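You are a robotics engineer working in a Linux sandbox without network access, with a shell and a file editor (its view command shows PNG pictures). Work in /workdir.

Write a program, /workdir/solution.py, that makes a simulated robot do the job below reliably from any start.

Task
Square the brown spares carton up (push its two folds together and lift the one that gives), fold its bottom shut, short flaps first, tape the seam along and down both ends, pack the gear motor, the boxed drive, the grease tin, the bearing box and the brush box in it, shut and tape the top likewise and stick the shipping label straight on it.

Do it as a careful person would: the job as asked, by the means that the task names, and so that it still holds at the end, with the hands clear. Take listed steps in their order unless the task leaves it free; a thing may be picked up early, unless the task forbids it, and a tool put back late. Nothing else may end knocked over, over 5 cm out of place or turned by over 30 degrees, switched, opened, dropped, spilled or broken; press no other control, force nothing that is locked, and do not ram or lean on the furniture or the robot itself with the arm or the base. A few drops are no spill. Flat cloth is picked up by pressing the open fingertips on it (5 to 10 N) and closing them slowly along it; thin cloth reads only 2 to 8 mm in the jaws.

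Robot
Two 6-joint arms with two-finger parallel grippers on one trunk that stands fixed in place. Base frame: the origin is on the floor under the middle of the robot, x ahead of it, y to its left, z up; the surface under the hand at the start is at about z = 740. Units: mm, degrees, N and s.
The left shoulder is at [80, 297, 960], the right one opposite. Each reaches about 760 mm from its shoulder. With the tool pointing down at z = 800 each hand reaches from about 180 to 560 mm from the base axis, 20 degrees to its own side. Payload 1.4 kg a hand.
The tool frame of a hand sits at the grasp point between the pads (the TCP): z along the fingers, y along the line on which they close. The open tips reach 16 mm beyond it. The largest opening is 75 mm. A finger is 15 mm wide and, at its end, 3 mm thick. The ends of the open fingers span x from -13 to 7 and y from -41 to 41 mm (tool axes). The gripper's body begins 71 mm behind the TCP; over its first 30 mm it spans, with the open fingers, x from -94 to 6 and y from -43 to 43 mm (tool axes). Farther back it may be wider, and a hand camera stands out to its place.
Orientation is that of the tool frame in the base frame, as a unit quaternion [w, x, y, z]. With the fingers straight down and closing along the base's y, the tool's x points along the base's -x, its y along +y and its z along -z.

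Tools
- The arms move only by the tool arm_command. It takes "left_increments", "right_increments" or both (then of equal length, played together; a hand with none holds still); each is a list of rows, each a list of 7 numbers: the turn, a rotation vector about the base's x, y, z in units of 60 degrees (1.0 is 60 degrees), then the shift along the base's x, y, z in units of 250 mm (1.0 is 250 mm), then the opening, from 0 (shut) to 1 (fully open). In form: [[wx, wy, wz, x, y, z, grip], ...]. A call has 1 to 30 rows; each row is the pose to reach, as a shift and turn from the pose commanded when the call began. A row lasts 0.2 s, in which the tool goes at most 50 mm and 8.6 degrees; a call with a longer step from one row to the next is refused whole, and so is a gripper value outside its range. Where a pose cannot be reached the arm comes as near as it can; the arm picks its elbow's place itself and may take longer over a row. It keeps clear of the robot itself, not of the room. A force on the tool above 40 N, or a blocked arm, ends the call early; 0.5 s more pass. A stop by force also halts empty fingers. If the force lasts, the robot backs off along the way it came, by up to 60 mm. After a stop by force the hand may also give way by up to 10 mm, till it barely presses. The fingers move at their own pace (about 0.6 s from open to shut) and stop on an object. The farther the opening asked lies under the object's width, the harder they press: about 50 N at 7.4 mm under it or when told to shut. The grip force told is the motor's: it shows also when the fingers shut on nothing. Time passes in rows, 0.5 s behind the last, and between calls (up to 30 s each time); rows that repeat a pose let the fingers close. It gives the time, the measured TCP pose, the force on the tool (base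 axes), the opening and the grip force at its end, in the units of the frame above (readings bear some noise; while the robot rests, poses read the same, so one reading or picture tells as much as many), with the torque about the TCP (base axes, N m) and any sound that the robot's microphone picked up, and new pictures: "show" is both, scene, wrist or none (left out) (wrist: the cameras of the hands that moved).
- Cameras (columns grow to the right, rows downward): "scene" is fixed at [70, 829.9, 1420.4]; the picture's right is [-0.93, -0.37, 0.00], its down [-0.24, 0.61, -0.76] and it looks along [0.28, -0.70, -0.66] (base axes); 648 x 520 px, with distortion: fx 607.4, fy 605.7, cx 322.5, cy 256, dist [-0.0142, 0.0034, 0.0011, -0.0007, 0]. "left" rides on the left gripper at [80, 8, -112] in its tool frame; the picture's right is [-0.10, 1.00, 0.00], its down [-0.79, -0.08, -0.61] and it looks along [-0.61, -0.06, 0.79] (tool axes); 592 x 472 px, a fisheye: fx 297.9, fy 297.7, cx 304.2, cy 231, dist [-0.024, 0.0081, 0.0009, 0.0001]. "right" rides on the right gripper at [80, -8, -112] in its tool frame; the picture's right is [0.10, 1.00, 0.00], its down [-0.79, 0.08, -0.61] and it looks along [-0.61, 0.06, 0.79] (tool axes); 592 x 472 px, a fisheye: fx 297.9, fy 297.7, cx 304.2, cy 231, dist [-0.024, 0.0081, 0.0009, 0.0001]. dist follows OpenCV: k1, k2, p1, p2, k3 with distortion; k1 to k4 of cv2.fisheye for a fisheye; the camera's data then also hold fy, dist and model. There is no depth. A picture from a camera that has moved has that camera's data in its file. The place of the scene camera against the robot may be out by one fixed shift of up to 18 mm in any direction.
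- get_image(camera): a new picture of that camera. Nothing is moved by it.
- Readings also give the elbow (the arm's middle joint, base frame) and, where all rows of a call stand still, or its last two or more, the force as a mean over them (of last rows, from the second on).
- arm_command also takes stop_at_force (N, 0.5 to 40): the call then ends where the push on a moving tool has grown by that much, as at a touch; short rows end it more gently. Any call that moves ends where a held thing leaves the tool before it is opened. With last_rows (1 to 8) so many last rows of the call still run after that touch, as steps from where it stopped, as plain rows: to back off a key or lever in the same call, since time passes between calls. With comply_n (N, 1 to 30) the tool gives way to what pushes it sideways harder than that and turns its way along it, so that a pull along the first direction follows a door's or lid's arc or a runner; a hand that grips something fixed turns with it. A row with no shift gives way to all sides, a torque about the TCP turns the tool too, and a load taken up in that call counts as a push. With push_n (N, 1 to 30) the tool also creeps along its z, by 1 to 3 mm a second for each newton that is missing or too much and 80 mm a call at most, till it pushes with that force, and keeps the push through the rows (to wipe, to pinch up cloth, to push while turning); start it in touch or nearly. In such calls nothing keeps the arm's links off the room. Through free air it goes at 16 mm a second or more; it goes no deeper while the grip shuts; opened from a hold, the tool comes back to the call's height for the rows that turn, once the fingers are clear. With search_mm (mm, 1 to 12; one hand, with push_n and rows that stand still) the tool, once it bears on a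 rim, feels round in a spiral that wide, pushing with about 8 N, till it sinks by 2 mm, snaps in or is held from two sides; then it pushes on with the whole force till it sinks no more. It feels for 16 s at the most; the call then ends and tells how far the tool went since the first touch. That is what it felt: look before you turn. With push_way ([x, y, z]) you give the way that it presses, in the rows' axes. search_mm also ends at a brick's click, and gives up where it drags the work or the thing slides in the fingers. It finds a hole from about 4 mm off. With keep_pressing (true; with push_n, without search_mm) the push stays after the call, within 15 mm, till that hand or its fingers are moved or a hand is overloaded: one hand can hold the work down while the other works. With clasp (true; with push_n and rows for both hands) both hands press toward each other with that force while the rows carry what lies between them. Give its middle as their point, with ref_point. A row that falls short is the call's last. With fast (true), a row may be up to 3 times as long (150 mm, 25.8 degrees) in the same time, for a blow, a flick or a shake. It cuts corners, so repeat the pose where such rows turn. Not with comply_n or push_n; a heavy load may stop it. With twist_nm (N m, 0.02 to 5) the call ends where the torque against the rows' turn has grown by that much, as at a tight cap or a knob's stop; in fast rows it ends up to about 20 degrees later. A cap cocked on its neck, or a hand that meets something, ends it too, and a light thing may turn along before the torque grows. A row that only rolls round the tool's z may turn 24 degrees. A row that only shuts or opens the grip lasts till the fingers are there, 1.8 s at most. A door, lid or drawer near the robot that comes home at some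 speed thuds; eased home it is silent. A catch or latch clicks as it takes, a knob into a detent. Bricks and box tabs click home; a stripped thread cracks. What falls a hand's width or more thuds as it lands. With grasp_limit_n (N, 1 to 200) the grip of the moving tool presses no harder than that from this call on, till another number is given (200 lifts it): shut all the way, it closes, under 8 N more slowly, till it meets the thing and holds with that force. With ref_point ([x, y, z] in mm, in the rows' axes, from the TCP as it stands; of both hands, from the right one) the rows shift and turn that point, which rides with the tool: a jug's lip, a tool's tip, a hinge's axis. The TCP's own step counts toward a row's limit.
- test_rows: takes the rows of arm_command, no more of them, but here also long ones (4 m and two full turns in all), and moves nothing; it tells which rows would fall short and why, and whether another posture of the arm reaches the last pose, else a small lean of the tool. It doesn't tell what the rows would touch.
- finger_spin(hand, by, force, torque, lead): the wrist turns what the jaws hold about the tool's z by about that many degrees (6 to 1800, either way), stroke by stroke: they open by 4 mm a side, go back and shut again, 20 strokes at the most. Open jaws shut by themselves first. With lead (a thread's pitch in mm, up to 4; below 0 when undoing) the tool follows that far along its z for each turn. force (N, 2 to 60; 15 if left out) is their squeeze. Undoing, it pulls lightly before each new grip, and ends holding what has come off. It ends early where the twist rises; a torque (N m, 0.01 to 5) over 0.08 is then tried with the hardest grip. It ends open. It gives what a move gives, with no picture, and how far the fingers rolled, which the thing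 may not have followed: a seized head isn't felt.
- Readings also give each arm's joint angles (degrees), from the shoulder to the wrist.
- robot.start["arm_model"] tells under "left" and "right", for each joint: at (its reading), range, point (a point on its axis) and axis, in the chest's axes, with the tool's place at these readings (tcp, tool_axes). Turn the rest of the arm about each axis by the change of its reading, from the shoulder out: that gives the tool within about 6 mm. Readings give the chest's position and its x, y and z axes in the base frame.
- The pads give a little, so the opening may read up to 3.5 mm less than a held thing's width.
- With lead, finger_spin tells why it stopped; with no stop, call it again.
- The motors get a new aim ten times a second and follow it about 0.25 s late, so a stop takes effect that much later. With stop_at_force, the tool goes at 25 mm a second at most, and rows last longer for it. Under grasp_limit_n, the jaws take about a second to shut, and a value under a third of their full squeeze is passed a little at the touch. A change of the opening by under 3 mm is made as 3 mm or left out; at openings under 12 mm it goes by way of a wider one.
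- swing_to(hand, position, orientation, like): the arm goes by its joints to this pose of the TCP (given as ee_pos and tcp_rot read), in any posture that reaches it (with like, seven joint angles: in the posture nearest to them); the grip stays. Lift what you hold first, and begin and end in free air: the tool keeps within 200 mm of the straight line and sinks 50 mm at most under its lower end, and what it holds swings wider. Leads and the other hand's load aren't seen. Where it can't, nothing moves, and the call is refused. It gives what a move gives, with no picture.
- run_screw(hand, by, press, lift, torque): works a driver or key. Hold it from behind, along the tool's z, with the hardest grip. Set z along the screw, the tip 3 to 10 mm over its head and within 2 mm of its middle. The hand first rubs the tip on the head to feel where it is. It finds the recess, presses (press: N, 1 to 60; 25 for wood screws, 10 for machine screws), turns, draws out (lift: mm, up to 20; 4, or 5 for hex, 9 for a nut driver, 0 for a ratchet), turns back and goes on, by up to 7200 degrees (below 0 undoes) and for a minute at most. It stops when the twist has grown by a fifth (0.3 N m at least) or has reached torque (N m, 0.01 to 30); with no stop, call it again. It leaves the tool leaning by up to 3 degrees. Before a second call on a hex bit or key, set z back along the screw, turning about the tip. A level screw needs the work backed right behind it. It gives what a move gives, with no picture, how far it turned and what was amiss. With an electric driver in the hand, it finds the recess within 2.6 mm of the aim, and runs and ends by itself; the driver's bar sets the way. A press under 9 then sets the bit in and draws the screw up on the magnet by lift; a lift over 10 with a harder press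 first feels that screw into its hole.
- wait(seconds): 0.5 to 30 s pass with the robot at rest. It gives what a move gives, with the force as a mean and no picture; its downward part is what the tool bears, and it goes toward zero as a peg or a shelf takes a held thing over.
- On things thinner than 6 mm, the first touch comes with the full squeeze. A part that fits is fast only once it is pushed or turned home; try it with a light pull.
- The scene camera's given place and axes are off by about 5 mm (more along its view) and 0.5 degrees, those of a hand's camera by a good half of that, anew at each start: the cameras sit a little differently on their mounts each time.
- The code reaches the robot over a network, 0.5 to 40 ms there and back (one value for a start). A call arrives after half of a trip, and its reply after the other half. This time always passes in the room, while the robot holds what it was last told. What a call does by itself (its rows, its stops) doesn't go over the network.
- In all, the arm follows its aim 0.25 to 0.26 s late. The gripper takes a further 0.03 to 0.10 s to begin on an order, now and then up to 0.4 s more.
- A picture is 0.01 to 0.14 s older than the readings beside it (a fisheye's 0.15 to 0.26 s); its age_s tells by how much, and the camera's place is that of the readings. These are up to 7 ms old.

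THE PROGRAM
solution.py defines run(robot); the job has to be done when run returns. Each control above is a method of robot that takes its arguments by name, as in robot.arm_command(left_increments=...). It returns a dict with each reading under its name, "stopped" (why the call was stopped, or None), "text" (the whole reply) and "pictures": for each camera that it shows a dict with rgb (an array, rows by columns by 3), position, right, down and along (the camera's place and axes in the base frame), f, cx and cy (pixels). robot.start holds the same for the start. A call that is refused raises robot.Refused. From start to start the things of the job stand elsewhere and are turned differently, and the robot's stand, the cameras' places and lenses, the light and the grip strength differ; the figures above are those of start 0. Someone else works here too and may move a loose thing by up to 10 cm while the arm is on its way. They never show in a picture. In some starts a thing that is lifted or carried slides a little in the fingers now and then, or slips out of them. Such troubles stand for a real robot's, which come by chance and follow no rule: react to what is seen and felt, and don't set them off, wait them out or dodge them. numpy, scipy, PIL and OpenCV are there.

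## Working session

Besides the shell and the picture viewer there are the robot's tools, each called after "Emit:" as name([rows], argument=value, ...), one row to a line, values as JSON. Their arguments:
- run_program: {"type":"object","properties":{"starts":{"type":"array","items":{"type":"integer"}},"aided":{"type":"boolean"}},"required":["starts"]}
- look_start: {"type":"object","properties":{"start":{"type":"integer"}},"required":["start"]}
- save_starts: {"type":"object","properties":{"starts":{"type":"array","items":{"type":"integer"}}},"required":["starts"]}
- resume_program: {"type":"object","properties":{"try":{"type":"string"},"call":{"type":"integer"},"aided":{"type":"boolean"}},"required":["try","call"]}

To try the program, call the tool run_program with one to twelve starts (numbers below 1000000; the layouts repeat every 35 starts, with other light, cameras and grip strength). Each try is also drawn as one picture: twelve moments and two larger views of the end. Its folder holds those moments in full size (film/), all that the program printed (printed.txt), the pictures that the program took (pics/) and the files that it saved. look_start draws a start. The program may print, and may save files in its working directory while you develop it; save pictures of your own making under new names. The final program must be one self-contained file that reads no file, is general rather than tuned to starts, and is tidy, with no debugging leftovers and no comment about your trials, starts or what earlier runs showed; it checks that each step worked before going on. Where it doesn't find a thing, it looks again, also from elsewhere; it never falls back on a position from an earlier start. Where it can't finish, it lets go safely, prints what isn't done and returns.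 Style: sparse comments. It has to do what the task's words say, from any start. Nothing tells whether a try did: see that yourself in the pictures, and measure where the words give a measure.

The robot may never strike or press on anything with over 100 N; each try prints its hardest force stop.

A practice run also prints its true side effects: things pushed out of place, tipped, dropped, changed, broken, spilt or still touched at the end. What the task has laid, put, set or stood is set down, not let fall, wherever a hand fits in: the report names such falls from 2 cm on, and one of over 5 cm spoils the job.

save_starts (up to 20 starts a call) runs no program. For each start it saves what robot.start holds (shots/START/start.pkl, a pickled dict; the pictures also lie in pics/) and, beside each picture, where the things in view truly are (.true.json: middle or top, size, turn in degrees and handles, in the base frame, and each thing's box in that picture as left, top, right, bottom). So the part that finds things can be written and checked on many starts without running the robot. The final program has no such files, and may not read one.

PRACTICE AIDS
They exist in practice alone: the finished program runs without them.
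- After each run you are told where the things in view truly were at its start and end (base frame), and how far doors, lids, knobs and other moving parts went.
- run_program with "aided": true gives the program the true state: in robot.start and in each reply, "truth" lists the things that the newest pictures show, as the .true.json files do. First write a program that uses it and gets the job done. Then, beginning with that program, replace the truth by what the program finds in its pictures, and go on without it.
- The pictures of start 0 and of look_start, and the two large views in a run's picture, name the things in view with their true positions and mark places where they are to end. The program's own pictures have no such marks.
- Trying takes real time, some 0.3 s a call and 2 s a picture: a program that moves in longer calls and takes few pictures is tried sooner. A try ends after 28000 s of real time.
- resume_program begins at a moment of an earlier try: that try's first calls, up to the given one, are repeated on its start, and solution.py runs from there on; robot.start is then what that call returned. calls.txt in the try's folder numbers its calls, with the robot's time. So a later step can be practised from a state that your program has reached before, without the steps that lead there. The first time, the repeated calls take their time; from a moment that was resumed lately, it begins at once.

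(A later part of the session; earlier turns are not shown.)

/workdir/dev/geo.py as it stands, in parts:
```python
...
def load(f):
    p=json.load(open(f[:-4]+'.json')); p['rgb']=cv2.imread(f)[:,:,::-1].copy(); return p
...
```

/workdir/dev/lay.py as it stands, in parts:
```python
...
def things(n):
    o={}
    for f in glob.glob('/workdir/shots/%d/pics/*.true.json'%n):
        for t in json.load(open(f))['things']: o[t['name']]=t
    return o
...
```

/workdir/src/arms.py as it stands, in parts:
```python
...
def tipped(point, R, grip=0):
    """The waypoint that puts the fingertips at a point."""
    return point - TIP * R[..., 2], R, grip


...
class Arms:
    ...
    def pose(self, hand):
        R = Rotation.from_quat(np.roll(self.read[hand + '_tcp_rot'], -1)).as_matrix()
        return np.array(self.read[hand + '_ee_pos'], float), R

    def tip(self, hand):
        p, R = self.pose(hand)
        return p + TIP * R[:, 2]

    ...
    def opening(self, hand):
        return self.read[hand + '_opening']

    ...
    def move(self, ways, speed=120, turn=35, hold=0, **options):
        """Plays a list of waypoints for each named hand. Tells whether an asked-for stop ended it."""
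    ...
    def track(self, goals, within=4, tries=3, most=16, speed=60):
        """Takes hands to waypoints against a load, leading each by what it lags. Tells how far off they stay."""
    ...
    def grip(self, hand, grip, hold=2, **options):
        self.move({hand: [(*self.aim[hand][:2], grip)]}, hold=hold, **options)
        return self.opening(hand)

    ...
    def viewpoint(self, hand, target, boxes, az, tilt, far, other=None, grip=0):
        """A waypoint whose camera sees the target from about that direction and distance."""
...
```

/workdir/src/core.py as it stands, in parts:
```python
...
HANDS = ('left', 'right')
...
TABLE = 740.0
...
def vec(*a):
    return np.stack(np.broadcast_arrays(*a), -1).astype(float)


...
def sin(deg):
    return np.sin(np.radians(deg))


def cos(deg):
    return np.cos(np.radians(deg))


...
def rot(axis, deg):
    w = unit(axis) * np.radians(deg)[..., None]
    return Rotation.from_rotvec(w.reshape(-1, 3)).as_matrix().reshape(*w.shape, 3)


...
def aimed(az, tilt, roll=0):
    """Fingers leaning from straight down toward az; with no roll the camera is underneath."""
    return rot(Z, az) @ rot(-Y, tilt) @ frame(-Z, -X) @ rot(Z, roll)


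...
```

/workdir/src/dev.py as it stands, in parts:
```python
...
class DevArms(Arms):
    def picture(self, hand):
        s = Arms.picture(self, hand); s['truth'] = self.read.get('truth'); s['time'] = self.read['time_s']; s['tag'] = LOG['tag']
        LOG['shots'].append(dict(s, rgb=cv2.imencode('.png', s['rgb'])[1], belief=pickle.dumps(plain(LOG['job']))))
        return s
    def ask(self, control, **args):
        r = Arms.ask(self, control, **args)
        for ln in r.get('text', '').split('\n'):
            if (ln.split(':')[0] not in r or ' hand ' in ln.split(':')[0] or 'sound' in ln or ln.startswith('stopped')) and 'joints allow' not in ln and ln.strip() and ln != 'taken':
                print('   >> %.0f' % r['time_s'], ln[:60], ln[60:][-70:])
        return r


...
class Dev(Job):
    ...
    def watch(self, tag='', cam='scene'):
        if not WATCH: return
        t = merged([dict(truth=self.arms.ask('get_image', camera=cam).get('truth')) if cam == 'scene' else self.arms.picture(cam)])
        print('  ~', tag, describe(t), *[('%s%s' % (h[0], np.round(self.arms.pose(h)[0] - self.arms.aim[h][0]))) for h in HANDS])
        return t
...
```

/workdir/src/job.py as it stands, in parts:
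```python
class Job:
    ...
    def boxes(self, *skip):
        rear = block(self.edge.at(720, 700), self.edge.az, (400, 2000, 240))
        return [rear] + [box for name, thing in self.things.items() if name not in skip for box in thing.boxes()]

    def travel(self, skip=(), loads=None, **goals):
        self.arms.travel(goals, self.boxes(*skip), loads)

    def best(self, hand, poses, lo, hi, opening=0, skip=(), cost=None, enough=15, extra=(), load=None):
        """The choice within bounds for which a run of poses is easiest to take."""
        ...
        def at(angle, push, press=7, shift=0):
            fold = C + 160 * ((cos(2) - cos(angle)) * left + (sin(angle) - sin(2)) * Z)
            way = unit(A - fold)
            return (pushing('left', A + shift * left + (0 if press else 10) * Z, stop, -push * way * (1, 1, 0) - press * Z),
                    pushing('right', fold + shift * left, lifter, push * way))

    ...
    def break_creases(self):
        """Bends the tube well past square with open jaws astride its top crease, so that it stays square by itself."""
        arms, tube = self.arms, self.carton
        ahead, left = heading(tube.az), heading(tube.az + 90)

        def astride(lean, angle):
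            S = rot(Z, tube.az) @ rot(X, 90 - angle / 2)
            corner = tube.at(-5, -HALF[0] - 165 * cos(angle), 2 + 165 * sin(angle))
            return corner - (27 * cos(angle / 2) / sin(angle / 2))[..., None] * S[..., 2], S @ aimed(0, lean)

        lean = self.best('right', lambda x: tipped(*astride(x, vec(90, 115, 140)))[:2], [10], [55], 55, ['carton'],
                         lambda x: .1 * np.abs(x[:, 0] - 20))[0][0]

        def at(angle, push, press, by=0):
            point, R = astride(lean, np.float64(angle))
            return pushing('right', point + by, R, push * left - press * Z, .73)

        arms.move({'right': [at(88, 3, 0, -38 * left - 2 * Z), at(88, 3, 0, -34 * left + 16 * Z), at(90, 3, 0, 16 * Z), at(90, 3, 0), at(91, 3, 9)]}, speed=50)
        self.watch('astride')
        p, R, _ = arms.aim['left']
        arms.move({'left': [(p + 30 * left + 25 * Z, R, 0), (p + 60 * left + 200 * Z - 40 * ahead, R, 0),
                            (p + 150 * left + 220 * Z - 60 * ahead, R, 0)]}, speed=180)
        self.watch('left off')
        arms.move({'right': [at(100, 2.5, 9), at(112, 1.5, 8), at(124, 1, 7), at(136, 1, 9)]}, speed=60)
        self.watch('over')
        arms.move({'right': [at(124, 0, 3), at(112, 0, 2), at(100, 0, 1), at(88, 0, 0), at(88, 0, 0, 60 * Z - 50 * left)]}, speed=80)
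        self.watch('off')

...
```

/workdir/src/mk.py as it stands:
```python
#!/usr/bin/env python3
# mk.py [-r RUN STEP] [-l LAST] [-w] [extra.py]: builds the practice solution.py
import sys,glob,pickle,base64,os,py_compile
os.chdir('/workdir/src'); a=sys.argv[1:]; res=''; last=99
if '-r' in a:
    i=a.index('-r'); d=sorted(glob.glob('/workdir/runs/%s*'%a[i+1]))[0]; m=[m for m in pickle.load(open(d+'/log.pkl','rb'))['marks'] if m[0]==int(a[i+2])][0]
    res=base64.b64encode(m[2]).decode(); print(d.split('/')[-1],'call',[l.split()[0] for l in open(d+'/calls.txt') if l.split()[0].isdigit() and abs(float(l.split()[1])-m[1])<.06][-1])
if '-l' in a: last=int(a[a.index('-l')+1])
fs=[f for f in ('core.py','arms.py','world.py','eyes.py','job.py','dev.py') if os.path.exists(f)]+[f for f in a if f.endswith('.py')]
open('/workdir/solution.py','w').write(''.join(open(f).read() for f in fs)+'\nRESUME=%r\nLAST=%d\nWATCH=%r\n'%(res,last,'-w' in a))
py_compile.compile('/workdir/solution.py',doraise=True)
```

```bash
cd /workdir; cat /tmp/ld.py; echo ----; cat /tmp/lib.py; echo ----; cat dev/sh.py; echo ----; cat dev/rect.py; echo ----; cat dev/ortho.py; echo ----; cat dev/drypatch.py dev/dry.py; ls runs/080_start5; ls shots/5 shots/5/pics; python3 -c "
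import json,glob
for f in glob.glob('/workdir/shots/5/pics/*scene*.true.json')+glob.glob('/workdir/shots/5/*scene*.true.json'):
    d=json.load(open(f))
    for t in (d if isinstance(d,list) else d.get('things',d)):
        if 'label' in t['name'] or 'gun' in t['name']: print(t)
"
```

```text
import os
for f in ('core','arms','world','eyes','job'):
    if os.path.exists('/workdir/src/%s.py'%f): exec(open('/workdir/src/%s.py'%f).read())
np.set_printoptions(precision=1, suppress=True, linewidth=200)
----

def tools(self):
    arms = self.arms; c = self.carton
    u, top = c.out(0), c.hinge + 3.5 - TABLE
    def at(along, up, tilt, push=0, press=0, v=None):
        G = rot(Z, c.az) @ rot(-Y, np.float64(tilt)) @ np.column_stack([-Z, X, -Y])
        return self.holding(c.at(along, V[0] if v is None else v, top + up), G, push * u - press * Z)
    def go(*stages, speed=45, pic=False, **how):
        for stage in stages:
            arms.move({'right': [at(*stage)]}, speed=speed, **how)
            p, R = arms.pose('right'); G = R @ self.gun_grip.T
            print('  ', stage, np.round((p + G @ (ROLLER - HANDLE) - c.at(0, 0, top)) @ rot(Z, c.az)), '%.0f' % np.degrees(np.arctan2(G[:, 0] @ u, -G[2, 0])), np.round(vec(*arms.read['right_contact_force']) @ rot(Z, c.az)))
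        if pic: arms.picture('left')
    def ends():
        self.travel(left=arms.viewpoint('left', c.at(-118, 0, 60), self.boxes(), -25, 60, 220, grip=1)); arms.picture('left'); self.rest('left')
        self.travel(right=arms.viewpoint('right', c.at(118, 0, 60), self.boxes(), 130, 35, 250, grip=1)); arms.picture('right')
    return arms, c, u, top, at, go, ends
Dev.steps = lambda self, s=Dev.steps: s(self) + [('exp', lambda: exp(self))]
V = [0]
def roller_error(self, cam='left'):
    s = self.arms.picture(cam); g = [t for t in s['truth'] if 'gun' in t['name']][0]
    p, R = self.arms.pose('right'); G = R @ self.gun_grip.T
    d = unit(vec(*g['handles'][0]) - vec(*g['centre'])); e = unit(G @ vec(-93.4, -17, 0))
    T = rot(np.cross(e, d), np.degrees(np.arccos(e @ d))) @ G; A = rot(Z, self.carton.az)
    tr = vec(*g['centre']) + T @ vec(141, -50, 0); err = (tr - p - G @ (ROLLER - HANDLE)) @ A
    print('   true', (tr - self.carton.at(0, 0, self.carton.hinge + 3.5 - TABLE)) @ A, 'err', err, 'rot', turn_between(G, T) @ A)
    return err
----
#!/usr/bin/env python3
# sh.py COLS SCALE RUN[:i:j] ... : hand pictures from the logs
import sys,glob,pickle,cv2,numpy as np
ims=[]
for a in sys.argv[3:]:
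    r,*ij=a.split(':')
    for d in sorted(glob.glob('/workdir/runs/%s*'%r if '_' not in r else '/workdir/runs/'+r)):
        L=list(enumerate(pickle.load(open(d+'/log.pkl','rb'))['shots']))
        if len(ij)==1: L=[l for l in L if l[1]['tag']==ij[0]]
        elif ij: L=L[slice(*[int(x) if x else None for x in ij])]
        for k,s in L:
            im=cv2.resize(cv2.imdecode(s['rgb'],1)[::-1,::-1,::-1],None,fx=float(sys.argv[2]),fy=float(sys.argv[2]),interpolation=cv2.INTER_AREA if float(sys.argv[2])<1 else cv2.INTER_CUBIC)
            cv2.putText(im,'%s %d %s %s'%(d.split('/')[-1].replace('start',''),k,s['hand'][0],s['tag']),(4,14),0,.45,(0,255,255),1); ims.append(im)
c=int(sys.argv[1])
while len(ims)%c: ims.append(ims[0]*0)
cv2.imwrite('/tmp/m.png',np.vstack([np.hstack(ims[i:i+c]) for i in range(0,len(ims),c)]))
----
import sys,glob,pickle,cv2,numpy as np
def pinhole(s,px,py,f=900,n=500):
    im=cv2.imdecode(s['rgb'],1)[...,::-1]
    x,y=(px-s['cx'])/s['f'],(py-s['cy'])/s['f']; t=np.hypot(x,y); z=np.array([np.sin(t)*x/t,np.sin(t)*y/t,np.cos(t)])
    up=np.array([s['right'][2],s['down'][2],s['along'][2]]); r=np.cross(z,up); r/=np.linalg.norm(r); d=np.cross(z,r)
    u,v=np.meshgrid(np.arange(n)-n/2,np.arange(n)-n/2); D=z+u[...,None]/f*r+v[...,None]/f*d
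    rr=np.hypot(D[...,0],D[...,1]); th=np.arctan2(rr,D[...,2]); th=th*(1-.024*th**2+.0081*th**4)
    return cv2.remap(np.ascontiguousarray(im),np.float32(s['cx']+s['f']*th*D[...,0]/rr),np.float32(s['cy']+s['f']*th*D[...,1]/rr),cv2.INTER_CUBIC)
if __name__=='__main__':
    L=pickle.load(open('/workdir/runs/081_start5/log.pkl','rb'))['shots']
    P=lambda x,y:(592-(x-888)/1.5,472-y/1.5)
    cv2.imwrite('/tmp/a.png',np.hstack([pinhole(L[1],*P(1290,500),1100),pinhole(L[1],*P(1460,450),1000),pinhole(L[1],*P(1270,380),1100)]))
----
import sys,glob,pickle,cv2,numpy as np
def project(s,P):
    D=(P-np.array(s['position']))@np.array([s['right'],s['down'],s['along']]).T
    rr=np.hypot(D[...,0],D[...,1]); th=np.arctan2(rr,D[...,2]); th=th*(1-.024*th**2+.0081*th**4+.0009*th**6)
    return np.float32(s['cx']+s['f']*th*D[...,0]/rr),np.float32(s['cy']+s['f']*th*D[...,1]/rr)
def ortho(s,o,a,b,na,nb,k=3):
    im=np.ascontiguousarray(cv2.imdecode(s['rgb'],1)[...,::-1])
    u,v=np.meshgrid(np.arange(na*k)/k,np.arange(nb*k)/k)
    return cv2.remap(im,*project(s,np.array(o)+u[...,None]*a+v[...,None]*b),cv2.INTER_CUBIC)
----
D.see_gun=lambda j:None
D.see_thing=lambda j,h,n:True
_grip=m.DevArms.grip
def grip(a,hand,g,**k):
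    import inspect
    v=_grip(a,hand,g,**k); f=inspect.stack()[1]
    return 22 if f.function=='take_gun' else f.frame.f_locals['span'] if f.function=='take' else v
m.DevArms.grip=grip
D.see_lying=lambda j:j.look(j.carton.at(-40,0,170),400)
if os.environ.get('FROM'):
    _steps=D.steps
    def steps(j):
        def jump(): j.things['carton']=m.Carton(j.work_place(),90,m.UPRIGHT); j.arms.travel({'left':(m.vec(290,290,1040),m.aimed(-15,25),0),'right':(m.vec(290,-290,1040),m.aimed(15,25),0)},[])
        s=_steps(j); return [s[0],('jump',jump),s[5]]+s[int(os.environ['FROM']):]
    D.steps=steps
# dry run with an ideal robot; the carton is where the program believes it. dry.py START...
import sys,pickle,json,glob,time,os,numpy as np,importlib.util
from scipy.spatial.transform import Rotation as Rot
sp=importlib.util.spec_from_file_location('sol','/workdir/solution.py'); m=importlib.util.module_from_spec(sp); sp.loader.exec_module(m)
def truth(n):
    o={}
    for f in glob.glob('/workdir/shots/%d/pics/*.true.json'%n):
        for t in json.load(open(f))['things']: o[t['name']]=t
    f='/workdir/data/survey%d.pkl'%n
    if os.path.exists(f):
        for s in pickle.load(open(f,'rb')):
            for t in s['truth']: o[t['name']]=t
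    return list(o.values())
class R:
    Refused=RuntimeError
    def __init__(s,n):
        s.start=pickle.load(open('/workdir/shots/%d/start.pkl'%n,'rb')); s.s=dict(s.start); s.s.update(text='',stopped=None,truth=truth(n)); s.low={}
        s.s['pictures']={k:dict(rgb=np.zeros((4,4,3),'u1')) for k in ('scene','left','right')}
    def arm_command(s,**k):
        for h in('left','right'):
            r=k.get(h+'_increments')
            if r:
                A=np.vstack([np.zeros(7),r]); assert len(r)<=30
                assert np.linalg.norm(np.diff(A[:,3:6],axis=0),axis=1).max()*250<=50
                q=s.s[h+'_tcp_rot']; Q=Rot.from_rotvec(np.radians(60)*A[:,:3])*Rot.from_quat([*q[1:],q[0]]); P=np.array(s.s[h+'_ee_pos'])+250*A[:,3:6]
                assert np.degrees((Q[1:]*Q[:-1].inv()).magnitude()).max()<=8.6
                J,room=m.joints_for(h,P,Q.as_matrix()); i=room.argmin(); key=(m.LOG['tag'],h)
                if room[i]<2 and room[i]<s.low.get(key,(99,))[0]: s.low[key]=(round(room[i]),P[i].round(),J[i].round())
                Q=Q[-1].as_quat(); s.s[h+'_tcp_rot']=[Q[3],*Q[:3]]; s.s[h+'_ee_pos']=list(P[-1]); s.s[h+'_opening']=max(75*r[-1][6],getattr(s,'held',2.7)); n=len(A)
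        s.s['time_s']+=n*.2+.3
        return dict(s.s)
    def get_image(s,camera): return dict(s.s)
    def wait(s,seconds): s.s['time_s']+=seconds; return dict(s.s)
D=m.Dev
D.see_tube=lambda j:j.look(j.carton.at(-30,0,110)); D.see_carton=lambda j:j.look(j.carton.at(0,0,j.carton.hinge-740)); m.WATCH=False; m.RESUME=''
if os.path.exists('/workdir/dev/drypatch.py'): exec(open('/workdir/dev/drypatch.py').read())
os.chdir('/tmp')
for n in map(int,sys.argv[1:]):
    print('== start',n); t=time.time(); r=R(n); m.LOG.update(shots=[],marks=[]); m.run(r)
    for k,v in r.low.items(): print('  !! REACH',k,*v)
    print('  sim %.0f s, cpu %.0f s'%(r.s['time_s'],time.time()-t))
calls.txt
film
film.png
log.pkl
pics
printed.txt
solution.py
shots/5:
pics
start.pkl

shots/5/pics:
000_left.json
000_left.png
000_left.true.json
000_right.json
000_right.png
000_right.true.json
000_scene.json
000_scene.png
000_scene.true.json
{'name': 'shipping label', 'centre': [505.0, 295.0, 815.0], 'size': [76.0, 114.0, 0.0], 'yaw': -90.0, 'tilt': 0, 'foot_top_z': [814.0, 816.0], 'box': [272, 153, 309, 207]}
{'name': 'label feeder', 'centre': [531.0, 295.0, 777.0], 'size': [120.0, 118.0, 75.0], 'yaw': -90.0, 'tilt': 0, 'foot_top_z': [740.0, 815.0], 'box': [266, 142, 323, 209]}
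{'name': 'red tape gun', 'centre': [409.0, -296.0, 769.0], 'size': [307.0, 125.0, 58.0], 'yaw': 10.0, 'tilt': 0, 'foot_top_z': [740.0, 798.0], 'handles': [[320.0, -329.0, 769.0]], 'box': [450, 295, 525, 417]}
```

View /workdir/start0/pics/000_scene.png

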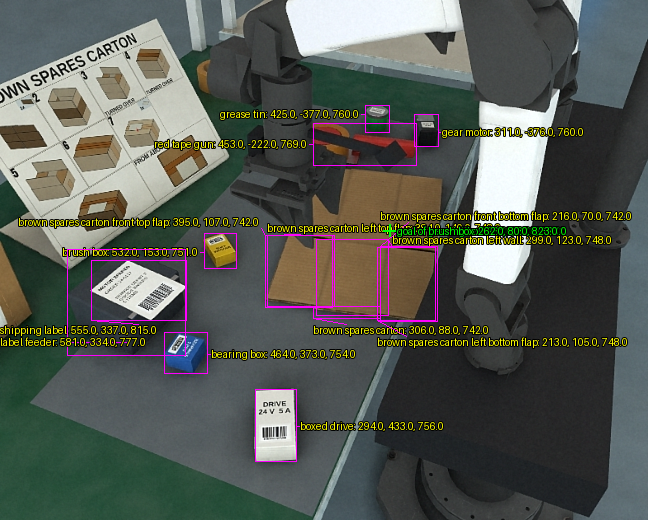

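```bash
cd /workdir/src; python3 - <<'E'
s=open('job.py').read()
s=s.replace("""        self.watch('over')
        arms.move({'right': [at(124, 0, 3)""","""        arms.ask('wait', seconds=8)
        arms.move({'right': [at(124, 0, 3)""")
s=s.replace("        self.watch('astride')\n","").replace("        self.watch('left off')\n","")
open('job.py','w').write(s)
E
cat > /tmp/x.py <<'E'
def exp(self):
    arms, c, f = self.arms, self.carton, self.things['label feeder']
    def lab(tag, cam='right'):
        s = arms.picture(cam); print('  ', tag, [{k: v for k, v in t.items() if k not in ('box', 'name')} for t in s['truth'] if t['name'] == 'shipping label'], arms.opening('left'), arms.pose('left')[0] - arms.aim['left'][0])
    def poses(x):
        R = np.stack([aimed(a, x[:, 0], 90 * np.sign(x[:, 1])) for a in (f.az, f.az, c.az, c.az)], 1)
        P = np.stack([f.at(-69, 0, 75), f.at(-120, 0, 75), c.at(-43, 33, 108), c.at(-80, 33, 140)])
        return tipped(P, R)[:2]
    x, room = self.best('left', poses, (45, -1), (55, 1), 40, ['label feeder', 'carton'], lambda x: -.1 * x[:, 0]); print(x, room)
    tilt, roll = x[0], 90 * np.sign(x[1])
    R = aimed(f.az, tilt, roll)
    self.travel(right=arms.viewpoint('right', f.at(-69, 0, 75), self.boxes(), 80, 55, 330, tipped(f.at(-120, 0, 77), R, .6)), left=tipped(f.at(-120, 0, 77), R, .6))
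    lab('before', 'left'); lab('before')
    arms.move({'left': [tipped(f.at(-69, 0, 76), R, .6)]}, speed=40); arms.track({'left': tipped(f.at(-69, 0, 76), R, .6)}, within=2, tries=1, most=3)
    lab('at', 'left'); lab('at')
    arms.grip('left', 0, hold=3, grasp_limit_n=200); lab('shut', 'left'); lab('shut')
    for u, z in ((-90, 80), (-130, 90), (-190, 110)):
        arms.move({'left': [tipped(f.at(u, 0, z), R)]}, speed=30); lab(u); print(arms.read['left_contact_force'])
    lab('held', 'left')
    R = aimed(c.az, tilt, roll)
    self.travel(right=arms.viewpoint('right', c.at(0, 33, 110), self.boxes(), c.az + 90, 65, 300, tipped(c.at(-43, 33, 230), R)))
    self.travel(left=tipped(c.at(-43, 33, 230), R)); lab('above', 'left'); lab('above')
E
./mk.py -r 080 24 /tmp/lib.py /tmp/x.py
```

```text
080_start5 call 369
```

Emit:
resume_program(try="080_start5", call=370, aided=true)

```text
start 5: the program ran to its end; ended at 724 s after 1 calls; force stops 0; side effects: none; picture: runs/093_start5/film.png
truly, at the start (base frame, mm): brown spares carton middle [385.0, 80.0, 742.0], turned -90.0 degrees; gear motor middle [311.0, -405.0, 760.0], turned -94.0 degrees; brown spares carton inside top [340.0, 80.0, 823.0], turned -90.0 degrees; boxed drive middle [587.0, 87.0, 756.0], turned -173.0 degrees; grease tin middle [374.0, -472.0, 760.0], turned 178.0 degrees; bearing box middle [252.0, 440.0, 754.0], turned -60.0 degrees; brush box middle [502.0, 400.0, 751.0], turned -91.0 degrees; shipping label middle [505.0, 295.0, 815.0], turned -90.0 degrees; label feeder middle [531.0, 295.0, 777.0], turned -90.0 degrees; brown spares carton left wall middle [385.0, 115.0, 748.0], turned to 2.0 degrees (shut 90.0, open 0.0); red tape gun middle [409.0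, -296.0, 769.0], turned 10.0 degrees; brown spares carton left bottom flap middle [298.0, 115.0, 748.0], turned to 0.0 degrees (shut 90.0, open 0.0); brown spares carton left top flap middle [472.0, 115.0, 748.0], turned to 0.0 degrees (shut 90.0, open 0.0); brown spares carton front bottom flap middle [294.0, 80.0, 742.0], turned to 0.0 degrees (shut 90.0, open 0.0); brown spares carton front top flap middle [476.0, 80.0, 742.0], turned to 0.0 degrees (shut 90.0, open 0.0); brown spares carton right bottom flap middle [298.0, -115.0, 745.0], turned to -0.0 degrees (shut 90.0, open 0.0)
truly, at the end (base frame, mm): brown spares carton middle [431.0, 56.0, 792.0], turned -31.0 degrees; gear motor middle [457.0, -18.0, 767.0], turned 59.0 degrees; brown spares carton inside top [389.0, -14.0, 748.0], turned -31.0 degrees; boxed drive middle [356.0, 43.0, 763.0], turned 55.0 degrees; grease tin middle [435.0, -75.0, 767.0], turned 85.0 degrees; bearing box middle [315.0, -4.0, 761.0], turned -30.0 degrees; brush box middle [372.0, -39.0, 754.0], turned -122.0 degrees; shipping label middle [505.0, 295.0, 815.0], turned -90.0 degrees; brown spares carton left top flap middle [322.0, 25.0, 839.0], turned to 90.0 degrees (shut 90.0, open 0.0); brown spares carton front top flap middle [410.0, 21.0, 843.0], turned to 90.3 degrees (shut 90.0, open 0.0); brown spares carton left wall middle [288.0, 47.0, 792.0], turned to 90.6 degrees (shut 90.0, open 0.0); brown spares carton back top flap middle [366.0, -48.0, 843.0], turned to 90.3 degrees (shut 90.0, open 0.0); brown spares carton left bottom flap middle [322.0, 25.0, 745.0], turned to 89.7 degrees (shut 90.0, open 0.0); brown spares carton front bottom flap middle [410.0, 21.0, 742.0], turned to 90.0 degrees (shut 90.0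, open 0.0); brown spares carton right top flap middle [453.0, -52.0, 839.0], turned to 90.0 degrees (shut 90.0, open 0.0); brown spares carton back wall middle [345.0, -83.0, 792.0], turned to 89.4 degrees (shut 90.0, open 0.0)
truly, parts that move: brown spares carton left wall turns from 90 (shut) to 0 (open) degrees: 2 at the start, 2 to 135 on the way, 90.6 at the end; brown spares carton left bottom flap turns from 90 (shut) to 0 (open) degrees: 0 at the start, 0 to 145.4 on the way, 89.7 at the end; brown spares carton left top flap turns from 90 (shut) to 0 (open) degrees: 0 at the start, -73.1 to 127.7 on the way, 90 at the end; brown spares carton front bottom flap turns from 90 (shut) to 0 (open) degrees: 0 at the start, -2.4 to 90.3 on the way, 90 at the end; brown spares carton front top flap turns from 90 (shut) to 0 (open) degrees: 0 at the start, -0.2 to 90.3 on the way, 90.3 at the end; brown spares carton right bottom flap turns from 90 (shut) to 0 (open) degrees: -0 at the start, -0 to 145 on the way, 89.7 at the end; brown spares carton back bottom flap turns from 90 (shut) to 0 (open) degrees: 0 at the start, -1.7 to 90.3 on the way, 90 at the end; brown spares carton right wall turns from 90 (shut) to 0 (open) degrees: 2 at the start, 2 to 135 on the way, 90.6 at the end
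[24] exp t=719
[47.7  0.1] 15.000201773511805
   >> 724 right hand out of reach, approached as far as the arm can: r 18: the arm would meet the other arm; short by 9.0 mm and 1.0 degrees)
FAILED the right hand fell short ['<lambda>:1313', 'exp:1334', 'travel:487']
```

```bash
cd /workdir/src; grep -n "wait" job.py; python3 - <<'E'
s=open('/tmp/x.py').read()
s=s.replace("self.travel(right=arms.viewpoint('right', f.at(-69, 0, 75), self.boxes(), 80, 55, 330, tipped(f.at(-120, 0, 77), R, .6)), left=tipped(f.at(-120, 0, 77), R, .6))",
"self.travel(left=tipped(f.at(-120, 0, 77), R, .6)); self.travel(right=arms.viewpoint('right', f.at(-69, 0, 75), self.boxes(), 80, 55, 400))")
open('/tmp/x.py','w').write(s)
E
./mk.py -r 080 24 /tmp/lib.py /tmp/x.py; cat ../runs/093_start5/calls.txt | tail -3
```

```text
122:        arms.ask('wait', seconds=8)
080_start5 call 369
369 718.6 s get_image
370 718.7 s get_image
371 723.7 s arm_command
```

Emit:
resume_program(try="080_start5", call=370, aided=true)

```text
start 5: the program ran to its end; ended at 739 s after 22 calls; force stops 0; side effects: so label is still touched; picture: runs/094_start5/film.png
truly, at the start (base frame, mm): brown spares carton middle [385.0, 80.0, 742.0], turned -90.0 degrees; gear motor middle [311.0, -405.0, 760.0], turned -94.0 degrees; brown spares carton inside top [340.0, 80.0, 823.0], turned -90.0 degrees; boxed drive middle [587.0, 87.0, 756.0], turned -173.0 degrees; grease tin middle [374.0, -472.0, 760.0], turned 178.0 degrees; bearing box middle [252.0, 440.0, 754.0], turned -60.0 degrees; brush box middle [502.0, 400.0, 751.0], turned -91.0 degrees; shipping label middle [505.0, 295.0, 815.0], turned -90.0 degrees; label feeder middle [531.0, 295.0, 777.0], turned -90.0 degrees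; brown spares carton left wall middle [385.0, 115.0, 748.0], turned to 2.0 degrees (shut 90.0, open 0.0); red tape gun middle [409.0, -296.0, 769.0], turned 10.0 degrees; brown spares carton left bottom flap middle [298.0, 115.0, 748.0], turned to 0.0 degrees (shut 90.0, open 0.0); brown spares carton left top flap middle [472.0, 115.0, 748.0], turned to 0.0 degrees (shut 90.0, open 0.0); brown spares carton front bottom flap middle [294.0, 80.0, 742.0], turned to 0.0 degrees (shut 90.0, open 0.0); brown spares carton front top flap middle [476.0, 80.0, 742.0], turned to 0.0 degrees (shut 90.0, open 0.0); brown spares carton right bottom flap middle [298.0, -115.0, 745.0], turned to -0.0 degrees (shut 90.0, open 0.0)
truly, at the end (base frame, mm): brown spares carton middle [431.0, 56.0, 792.0], turned -31.0 degrees; shipping label middle [388.0, 17.0, 929.0], turned -120.0 degrees; brown spares carton back top flap middle [366.0, -48.0, 843.0], turned to 90.3 degrees (shut 90.0, open 0.0); brown spares carton left top flap middle [322.0, 25.0, 839.0], turned to 90.0 degrees (shut 90.0, open 0.0); brown spares carton front top flap middle [410.0, 21.0, 843.0], turned to 90.3 degrees (shut 90.0, open 0.0); brown spares carton back wall middle [345.0, -83.0, 792.0], turned to 89.4 degrees (shut 90.0, open 0.0); brown spares carton right top flap middle [453.0, -52.0, 839.0], turned to 90.0 degrees (shut 90.0, open 0.0); brown spares carton left wall middle [288.0, 47.0, 792.0], turned to 90.6 degrees (shut 90.0, open 0.0); brown spares carton right wall middle [488.0, -74.0, 792.0], turned to 90.6 degrees (shut 90.0, open 0.0); brown spares carton left bottom flap middle [322.0, 25.0, 745.0], turned to 89.7 degrees (shut 90.0, open 0.0); label feeder middle [531.0, 295.0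, 777.0], turned -90.0 degrees; red tape gun middle [512.0, -380.0, 769.0], turned -89.0 degrees
truly, parts that move: brown spares carton left wall turns from 90 (shut) to 0 (open) degrees: 2 at the start, 2 to 90.6 on the way, 90.6 at the end; brown spares carton left bottom flap turns from 90 (shut) to 0 (open) degrees: 0 at the start, 0 to 89.7 on the way, 89.7 at the end; brown spares carton left top flap turns from 90 (shut) to 0 (open) degrees: 0 at the start, 0 to 90 on the way, 90 at the end; brown spares carton front bottom flap turns from 90 (shut) to 0 (open) degrees: 0 at the start, 0 to 0 on the way, 0 at the end; brown spares carton front top flap turns from 90 (shut) to 0 (open) degrees: 0 at the start, 0 to 90.3 on the way, 90.3 at the end; brown spares carton right bottom flap turns from 90 (shut) to 0 (open) degrees: -0 at the start, -0 to -0 on the way, -0 at the end; brown spares carton back top flap turns from 90 (shut) to 0 (open) degrees: 90.3 at the start, 90.3 to 90.3 on the way, 90.3 at the end; brown spares carton back wall turns from 90 (shut) to 0 (open) degrees: 89.4 at the start, 89.4 to 89.4 on the way, 89.4 at the end
[24] exp t=719
[47.7  0.1] 15.000201773511805
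   before [{'centre': [505.0, 295.0, 815.0], 'size': [76.0, 114.0, 0.0], 'yaw': -90.0, 'tilt': 0, 'foot_top_z': [814.0, 816.0]}] 45.1 [0.  1.2 1. ]
   before [{'centre': [505.0, 295.0, 815.0], 'size': [76.0, 114.0, 0.0], 'yaw': -90.0, 'tilt': 0, 'foot_top_z': [814.0, 816.0]}] 45.1 [0.  1.2 1. ]
   at [{'centre': [505.0, 295.0, 815.0], 'size': [76.0, 114.0, 0.0], 'yaw': -90.0, 'tilt': 0, 'foot_top_z': [814.0, 816.0]}] 45.1 [-1.1 -0.4 -0. ]
   at [{'centre': [505.0, 295.0, 815.0], 'size': [76.0, 114.0, 0.0], 'yaw': -90.0, 'tilt': 0, 'foot_top_z': [814.0, 816.0]}] 45.1 [-1.1 -0.4 -0. ]
   shut [{'centre': [513.0, 291.0, 827.0], 'size': [76.0, 114.0, 0.0], 'yaw': -92.0, 'tilt': 0, 'foot_top_z': [815.0, 840.0]}] 0.1 [ 5.9 -2.6 13.7]
   shut [{'centre': [513.0, 291.0, 827.0], 'size': [76.0, 114.0, 0.0], 'yaw': -92.0, 'tilt': 0, 'foot_top_z': [815.0, 840.0]}] 0.1 [ 5.9 -2.6 13.7]
   -90 [{'centre': [494.0, 294.0, 827.0], 'size': [76.0, 114.0, 0.0], 'yaw': -92.0, 'tilt': 0, 'foot_top_z': [815.0, 840.0]}] 0.1 [9.2 0.9 9.4]
[1.8, 0.0, -0.1]
   -130 [{'centre': [447.0, 294.0, 825.0], 'size': [76.0, 114.0, 0.0], 'yaw': -91.0, 'tilt': 1, 'foot_top_z': [812.0, 839.0]}] 0.1 [ 1.9 -0.5 -0.2]
[1.3, 0.6, -1.1]
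   -190 [{'centre': [371.0, 294.0, 815.0], 'size': [76.0, 114.0, 0.0], 'yaw': -91.0, 'tilt': 53, 'foot_top_z': [772.0, 859.0]}] 0.1 [ 1.4 -1.5  1.4]
[0.8, 0.1, -0.7]
   held [{'centre': [371.0, 294.0, 815.0], 'size': [76.0, 114.0, 0.0], 'yaw': -91.0, 'tilt': 53, 'foot_top_z': [772.0, 859.0]}] 0.1 [ 1.4 -1.5  1.4]
   above [{'centre': [389.0, 17.0, 930.0], 'size': [76.0, 114.0, 0.0], 'yaw': -120.0, 'tilt': 51, 'foot_top_z': [886.0, 973.0]}] 0.1 [-0.5  0.8 -2.3]
   above [{'centre': [388.0, 17.0, 929.0], 'size': [76.0, 114.0, 0.0], 'yaw': -120.0, 'tilt': 52, 'foot_top_z': [886.0, 973.0]}] 0.1 [-0.5  0.8 -2.3]
```

```bash
cd /workdir; python3 dev/sh.py 3 .9 094:0:6; cp /tmp/m.png /tmp/m1.png; python3 dev/sh.py 3 .9 094:6:12
```

```text
(no output)
```

View /tmp/m1.png

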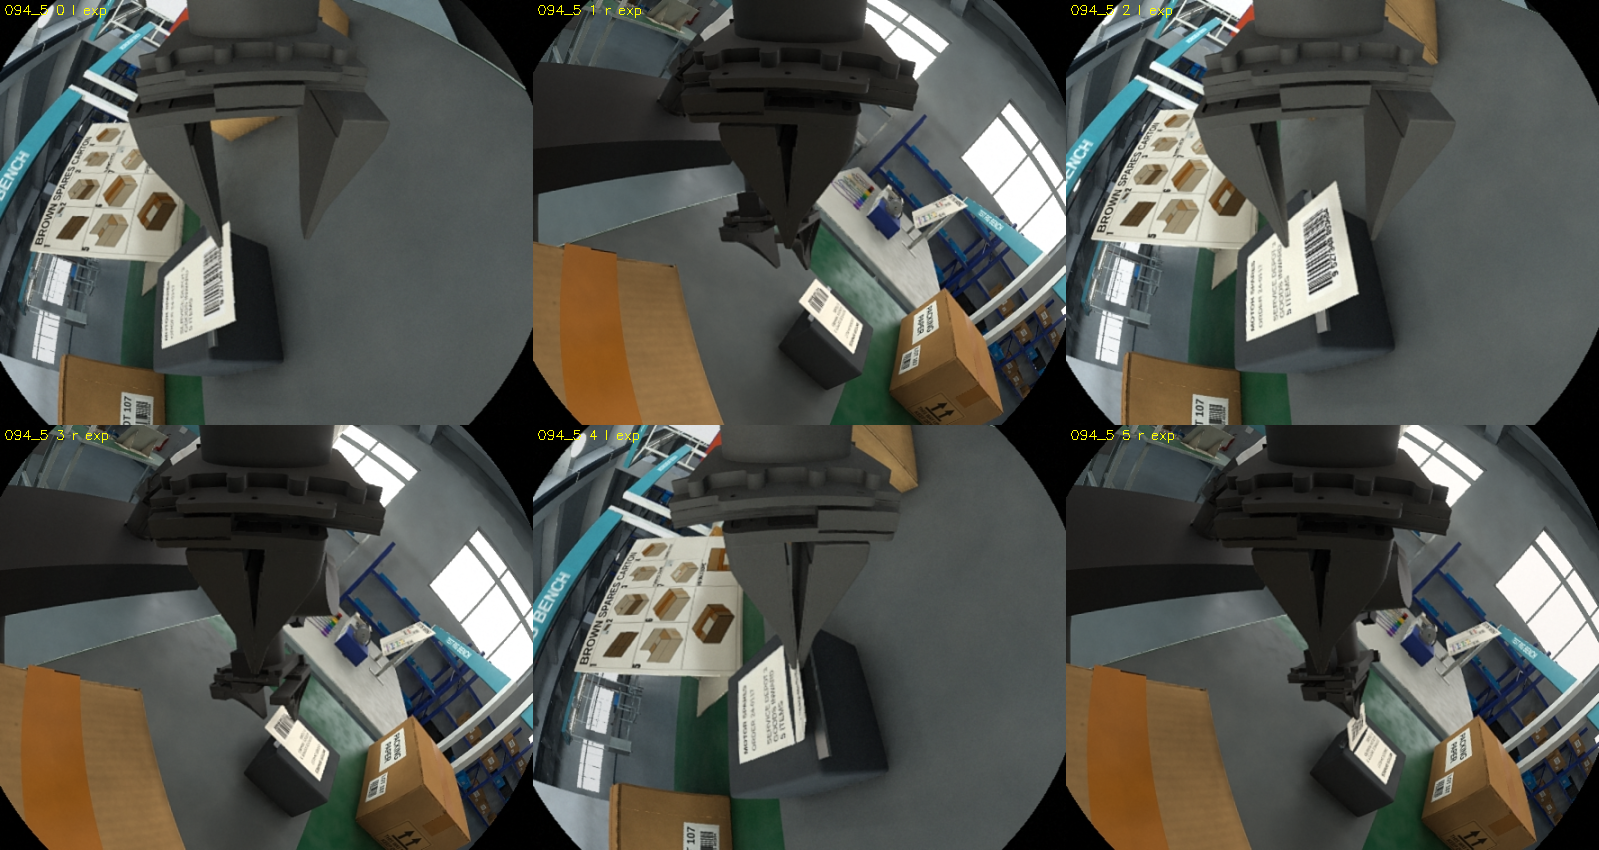

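View /tmp/m.png

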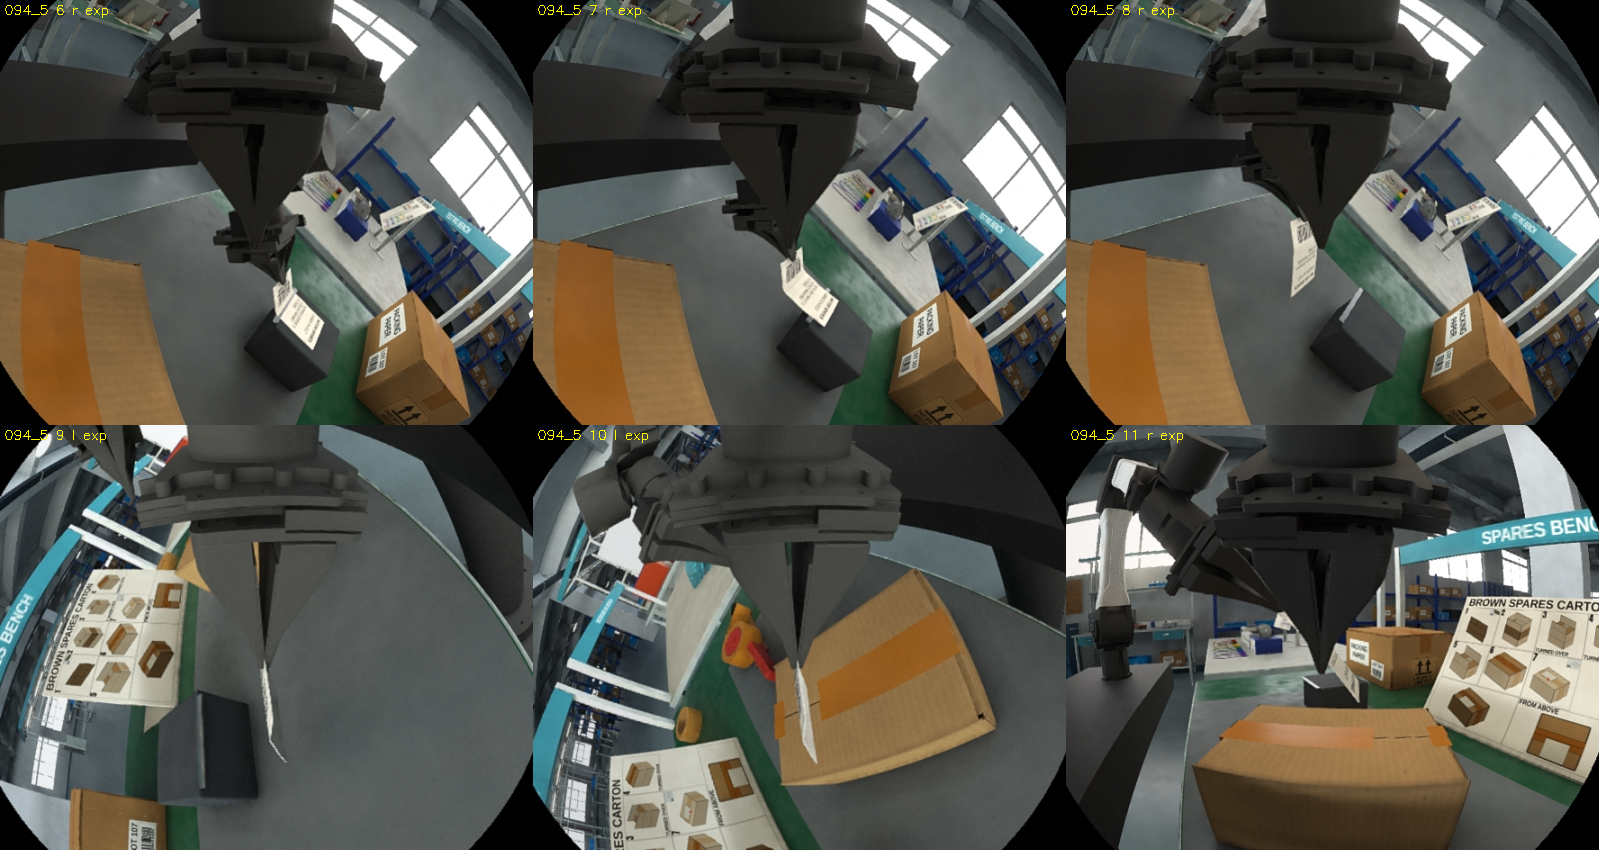

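```bash
cd /workdir/src; cat > /tmp/x.py <<'E'
def exp(self):
    arms, c, f = self.arms, self.carton, self.things['label feeder']
    A = rot(Z, c.az); top = c.hinge + 3.5 - TABLE
    def lab(tag, cam='right'):
        s = arms.picture(cam); print('  ', tag, [((vec(*t['centre']) - c.at(0, 0, top)) @ A, t['yaw'] + 90 - c.az, t['tilt'], t['foot_top_z']) for t in s['truth'] if t['name'] == 'shipping label'], arms.opening('left'), (arms.tip('left') - c.at(0, 0, top)) @ A, (arms.pose('left')[0] - arms.aim['left'][0]) @ A)
    R = aimed(c.az, 47.7, 90)
    arms.aim = {h: (*arms.pose(h), 0) for h in HANDS}
    def at(a, grip=0, du=0, dz=0):
        return tipped(c.at(57 - 76 * cos(a) - 18 + du, 33, top + 76 * sin(a) + 16 + dz), R, grip)
    arms.move({'left': [at(56, dz=20)]}, speed=40); lab('near')
    for a in (56, 45, 30, 15, 0):
        arms.move({'left': [at(a)]}, speed=30); lab(a)
    lab('laid', 'left')
    arms.move({'left': [at(0, .2)]}, hold=2); lab('open')
    arms.move({'left': [at(0, .2, -15, 4)]}, speed=25); lab('back')
    arms.move({'left': [at(0, .2, -45, 20)]}, speed=25); lab('back'); lab('back', 'left')
    arms.move({'left': [at(0, .2, -60, 80)]}, speed=50); lab('back')
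E
./mk.py -r 080 24 /tmp/lib.py /tmp/x.py; tail -1 ../runs/094_start5/calls.txt
```

```text
080_start5 call 369
392 738.8 s get_image
```

Emit:
resume_program(try="094_start5", call=392, aided=true)

```text
start 5: the program ran to its end; ended at 754 s after 22 calls; force stops 0; side effects: none; picture: runs/095_start5/film.png
truly, at the start (base frame, mm): brown spares carton middle [385.0, 80.0, 742.0], turned -90.0 degrees; gear motor middle [311.0, -405.0, 760.0], turned -94.0 degrees; brown spares carton inside top [340.0, 80.0, 823.0], turned -90.0 degrees; boxed drive middle [587.0, 87.0, 756.0], turned -173.0 degrees; grease tin middle [374.0, -472.0, 760.0], turned 178.0 degrees; bearing box middle [252.0, 440.0, 754.0], turned -60.0 degrees; brush box middle [502.0, 400.0, 751.0], turned -91.0 degrees; shipping label middle [505.0, 295.0, 815.0], turned -90.0 degrees; label feeder middle [531.0, 295.0, 777.0], turned -90.0 degrees; brown spares carton left wall middle [385.0, 115.0, 748.0], turned to 2.0 degrees (shut 90.0, open 0.0); red tape gun middle [409.0, -296.0, 769.0], turned 10.0 degrees; brown spares carton left bottom flap middle [298.0, 115.0, 748.0], turned to 0.0 degrees (shut 90.0, open 0.0); brown spares carton left top flap middle [472.0, 115.0, 748.0], turned to 0.0 degrees (shut 90.0, open 0.0); brown spares carton front bottom flap middle [294.0, 80.0, 742.0], turned to 0.0 degrees (shut 90.0, open 0.0); brown spares carton front top flap middle [476.0, 80.0, 742.0], turned to 0.0 degrees (shut 90.0, open 0.0); brown spares carton right bottom flap middle [298.0, -115.0, 745.0], turned to -0.0 degrees (shut 90.0, open 0.0)
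truly, at the end (base frame, mm): brown spares carton middle [430.0, 56.0, 792.0], turned -31.0 degrees; shipping label middle [404.0, 8.0, 845.0], turned -120.0 degrees; brown spares carton left top flap middle [322.0, 26.0, 839.0], turned to 90.0 degrees (shut 90.0, open 0.0); brown spares carton back top flap middle [365.0, -48.0, 843.0], turned to 90.3 degrees (shut 90.0, open 0.0); brown spares carton front top flap middle [409.0, 21.0, 843.0], turned to 90.3 degrees (shut 90.0, open 0.0); brown spares carton left wall middle [287.0, 47.0, 792.0], turned to 90.6 degrees (shut 90.0, open 0.0); brown spares carton back wall middle [344.0, -83.0, 792.0], turned to 89.4 degrees (shut 90.0, open 0.0); brown spares carton right top flap middle [453.0, -52.0, 839.0], turned to 90.0 degrees (shut 90.0, open 0.0); brown spares carton left bottom flap middle [322.0, 26.0, 745.0], turned to 89.7 degrees (shut 90.0, open 0.0); brown spares carton right wall middle [487.0, -74.0, 792.0], turned to 90.6 degrees (shut 90.0, open 0.0); label feeder middle [531.0, 295.0, 777.0], turned -90.0 degrees; red tape gun middle [512.0, -380.0, 769.0], turned -89.0 degrees
truly, parts that move: brown spares carton left wall turns from 90 (shut) to 0 (open) degrees: 2 at the start, 2 to 90.6 on the way, 90.6 at the end; brown spares carton left bottom flap turns from 90 (shut) to 0 (open) degrees: 0 at the start, 0 to 89.7 on the way, 89.7 at the end; brown spares carton left top flap turns from 90 (shut) to 0 (open) degrees: 0 at the start, 0 to 90 on the way, 90 at the end; brown spares carton front bottom flap turns from 90 (shut) to 0 (open) degrees: 0 at the start, 0 to 0 on the way, 0 at the end; brown spares carton front top flap turns from 90 (shut) to 0 (open) degrees: 0 at the start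, 0 to 90.3 on the way, 90.3 at the end; brown spares carton right bottom flap turns from 90 (shut) to 0 (open) degrees: -0 at the start, -0 to -0 on the way, -0 at the end; brown spares carton back top flap turns from 90 (shut) to 0 (open) degrees: 90.3 at the start, 90.3 to 90.3 on the way, 90.3 at the end; brown spares carton back wall turns from 90 (shut) to 0 (open) degrees: 89.4 at the start, 89.4 to 89.4 on the way, 89.4 at the end
[24] exp t=739
   near [(array([23.1, 30.3, 60.5]), np.float64(-0.5118797634334129), 53, [860.0, 950.0])] 0.1 [-4.3 31.5 99.4] [-0.7 -1.5  0.5]
   56 [(array([24.8, 31.3, 44.5]), np.float64(-0.5118797634334129), 52, [845.0, 933.0])] 0.1 [-3.7 31.9 82.8] [-0.3 -1.2  3.7]
   45 [(array([21.1, 33.8, 37.5]), np.float64(-0.5118797634334129), 42, [844.0, 920.0])] 0.1 [-13.5  34.   70. ] [1.4 1.  0.4]
   30 [(array([13.5, 32.9, 29.5]), np.float64(-0.5118797634334129), 31, [844.0, 904.0])] 0.1 [-26.2  32.2  54.2] [ 0.7 -0.8  0.3]
   15 [(array([ 9.1, 32.7, 22.5]), np.float64(-0.5118797634334129), 22, [844.0, 890.0])] 0.1 [-33.7  32.   39.1] [ 0.8 -0.9  3.5]
   0 [(array([ 8.6, 33.6, 13.5]), np.float64(-0.5118797634334129), 2, [844.0, 871.0])] 0.1 [-35.9  31.3  20.2] [ 1.1 -1.6  4.2]
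   laid [(array([ 8.6, 33.6, 13.5]), np.float64(-0.5118797634334129), 2, [844.0, 871.0])] 0.1 [-35.9  31.3  20.2] [ 1.1 -1.6  4.2]
   open [(array([ 6.4, 33.5, 11.5]), np.float64(-0.5118797634334129), 0, [844.0, 867.0])] 15.1 [-34.   31.7  22.2] [ 2.9 -1.4  6.1]
   back [(array([ 3.2, 32.9,  0.5]), np.float64(-0.5118797634334129), 0, [844.0, 846.0])] 15.1 [-49.8  31.1  21.6] [ 2.2 -2.   1.6]
   back [(array([ 3.2, 32.9,  0.5]), np.float64(-0.5118797634334129), 0, [844.0, 846.0])] 15.1 [-81.1  31.1  37.9] [ 0.9 -2.   1.9]
   back [(array([ 3.2, 32.9,  0.5]), np.float64(-0.5118797634334129), 0, [844.0, 846.0])] 15.1 [-81.1  31.1  37.9] [ 0.9 -2.   1.9]
   back [(array([ 3.2, 32.9,  0.5]), np.float64(-0.5118797634334129), 0, [844.0, 846.0])] 15.1 [-98.   34.1  94.1] [-0.9  0.9 -1.8]
```

```bash
cd /workdir; python3 dev/sh.py 3 .8 095:5:11
```

```text
(no output)
```

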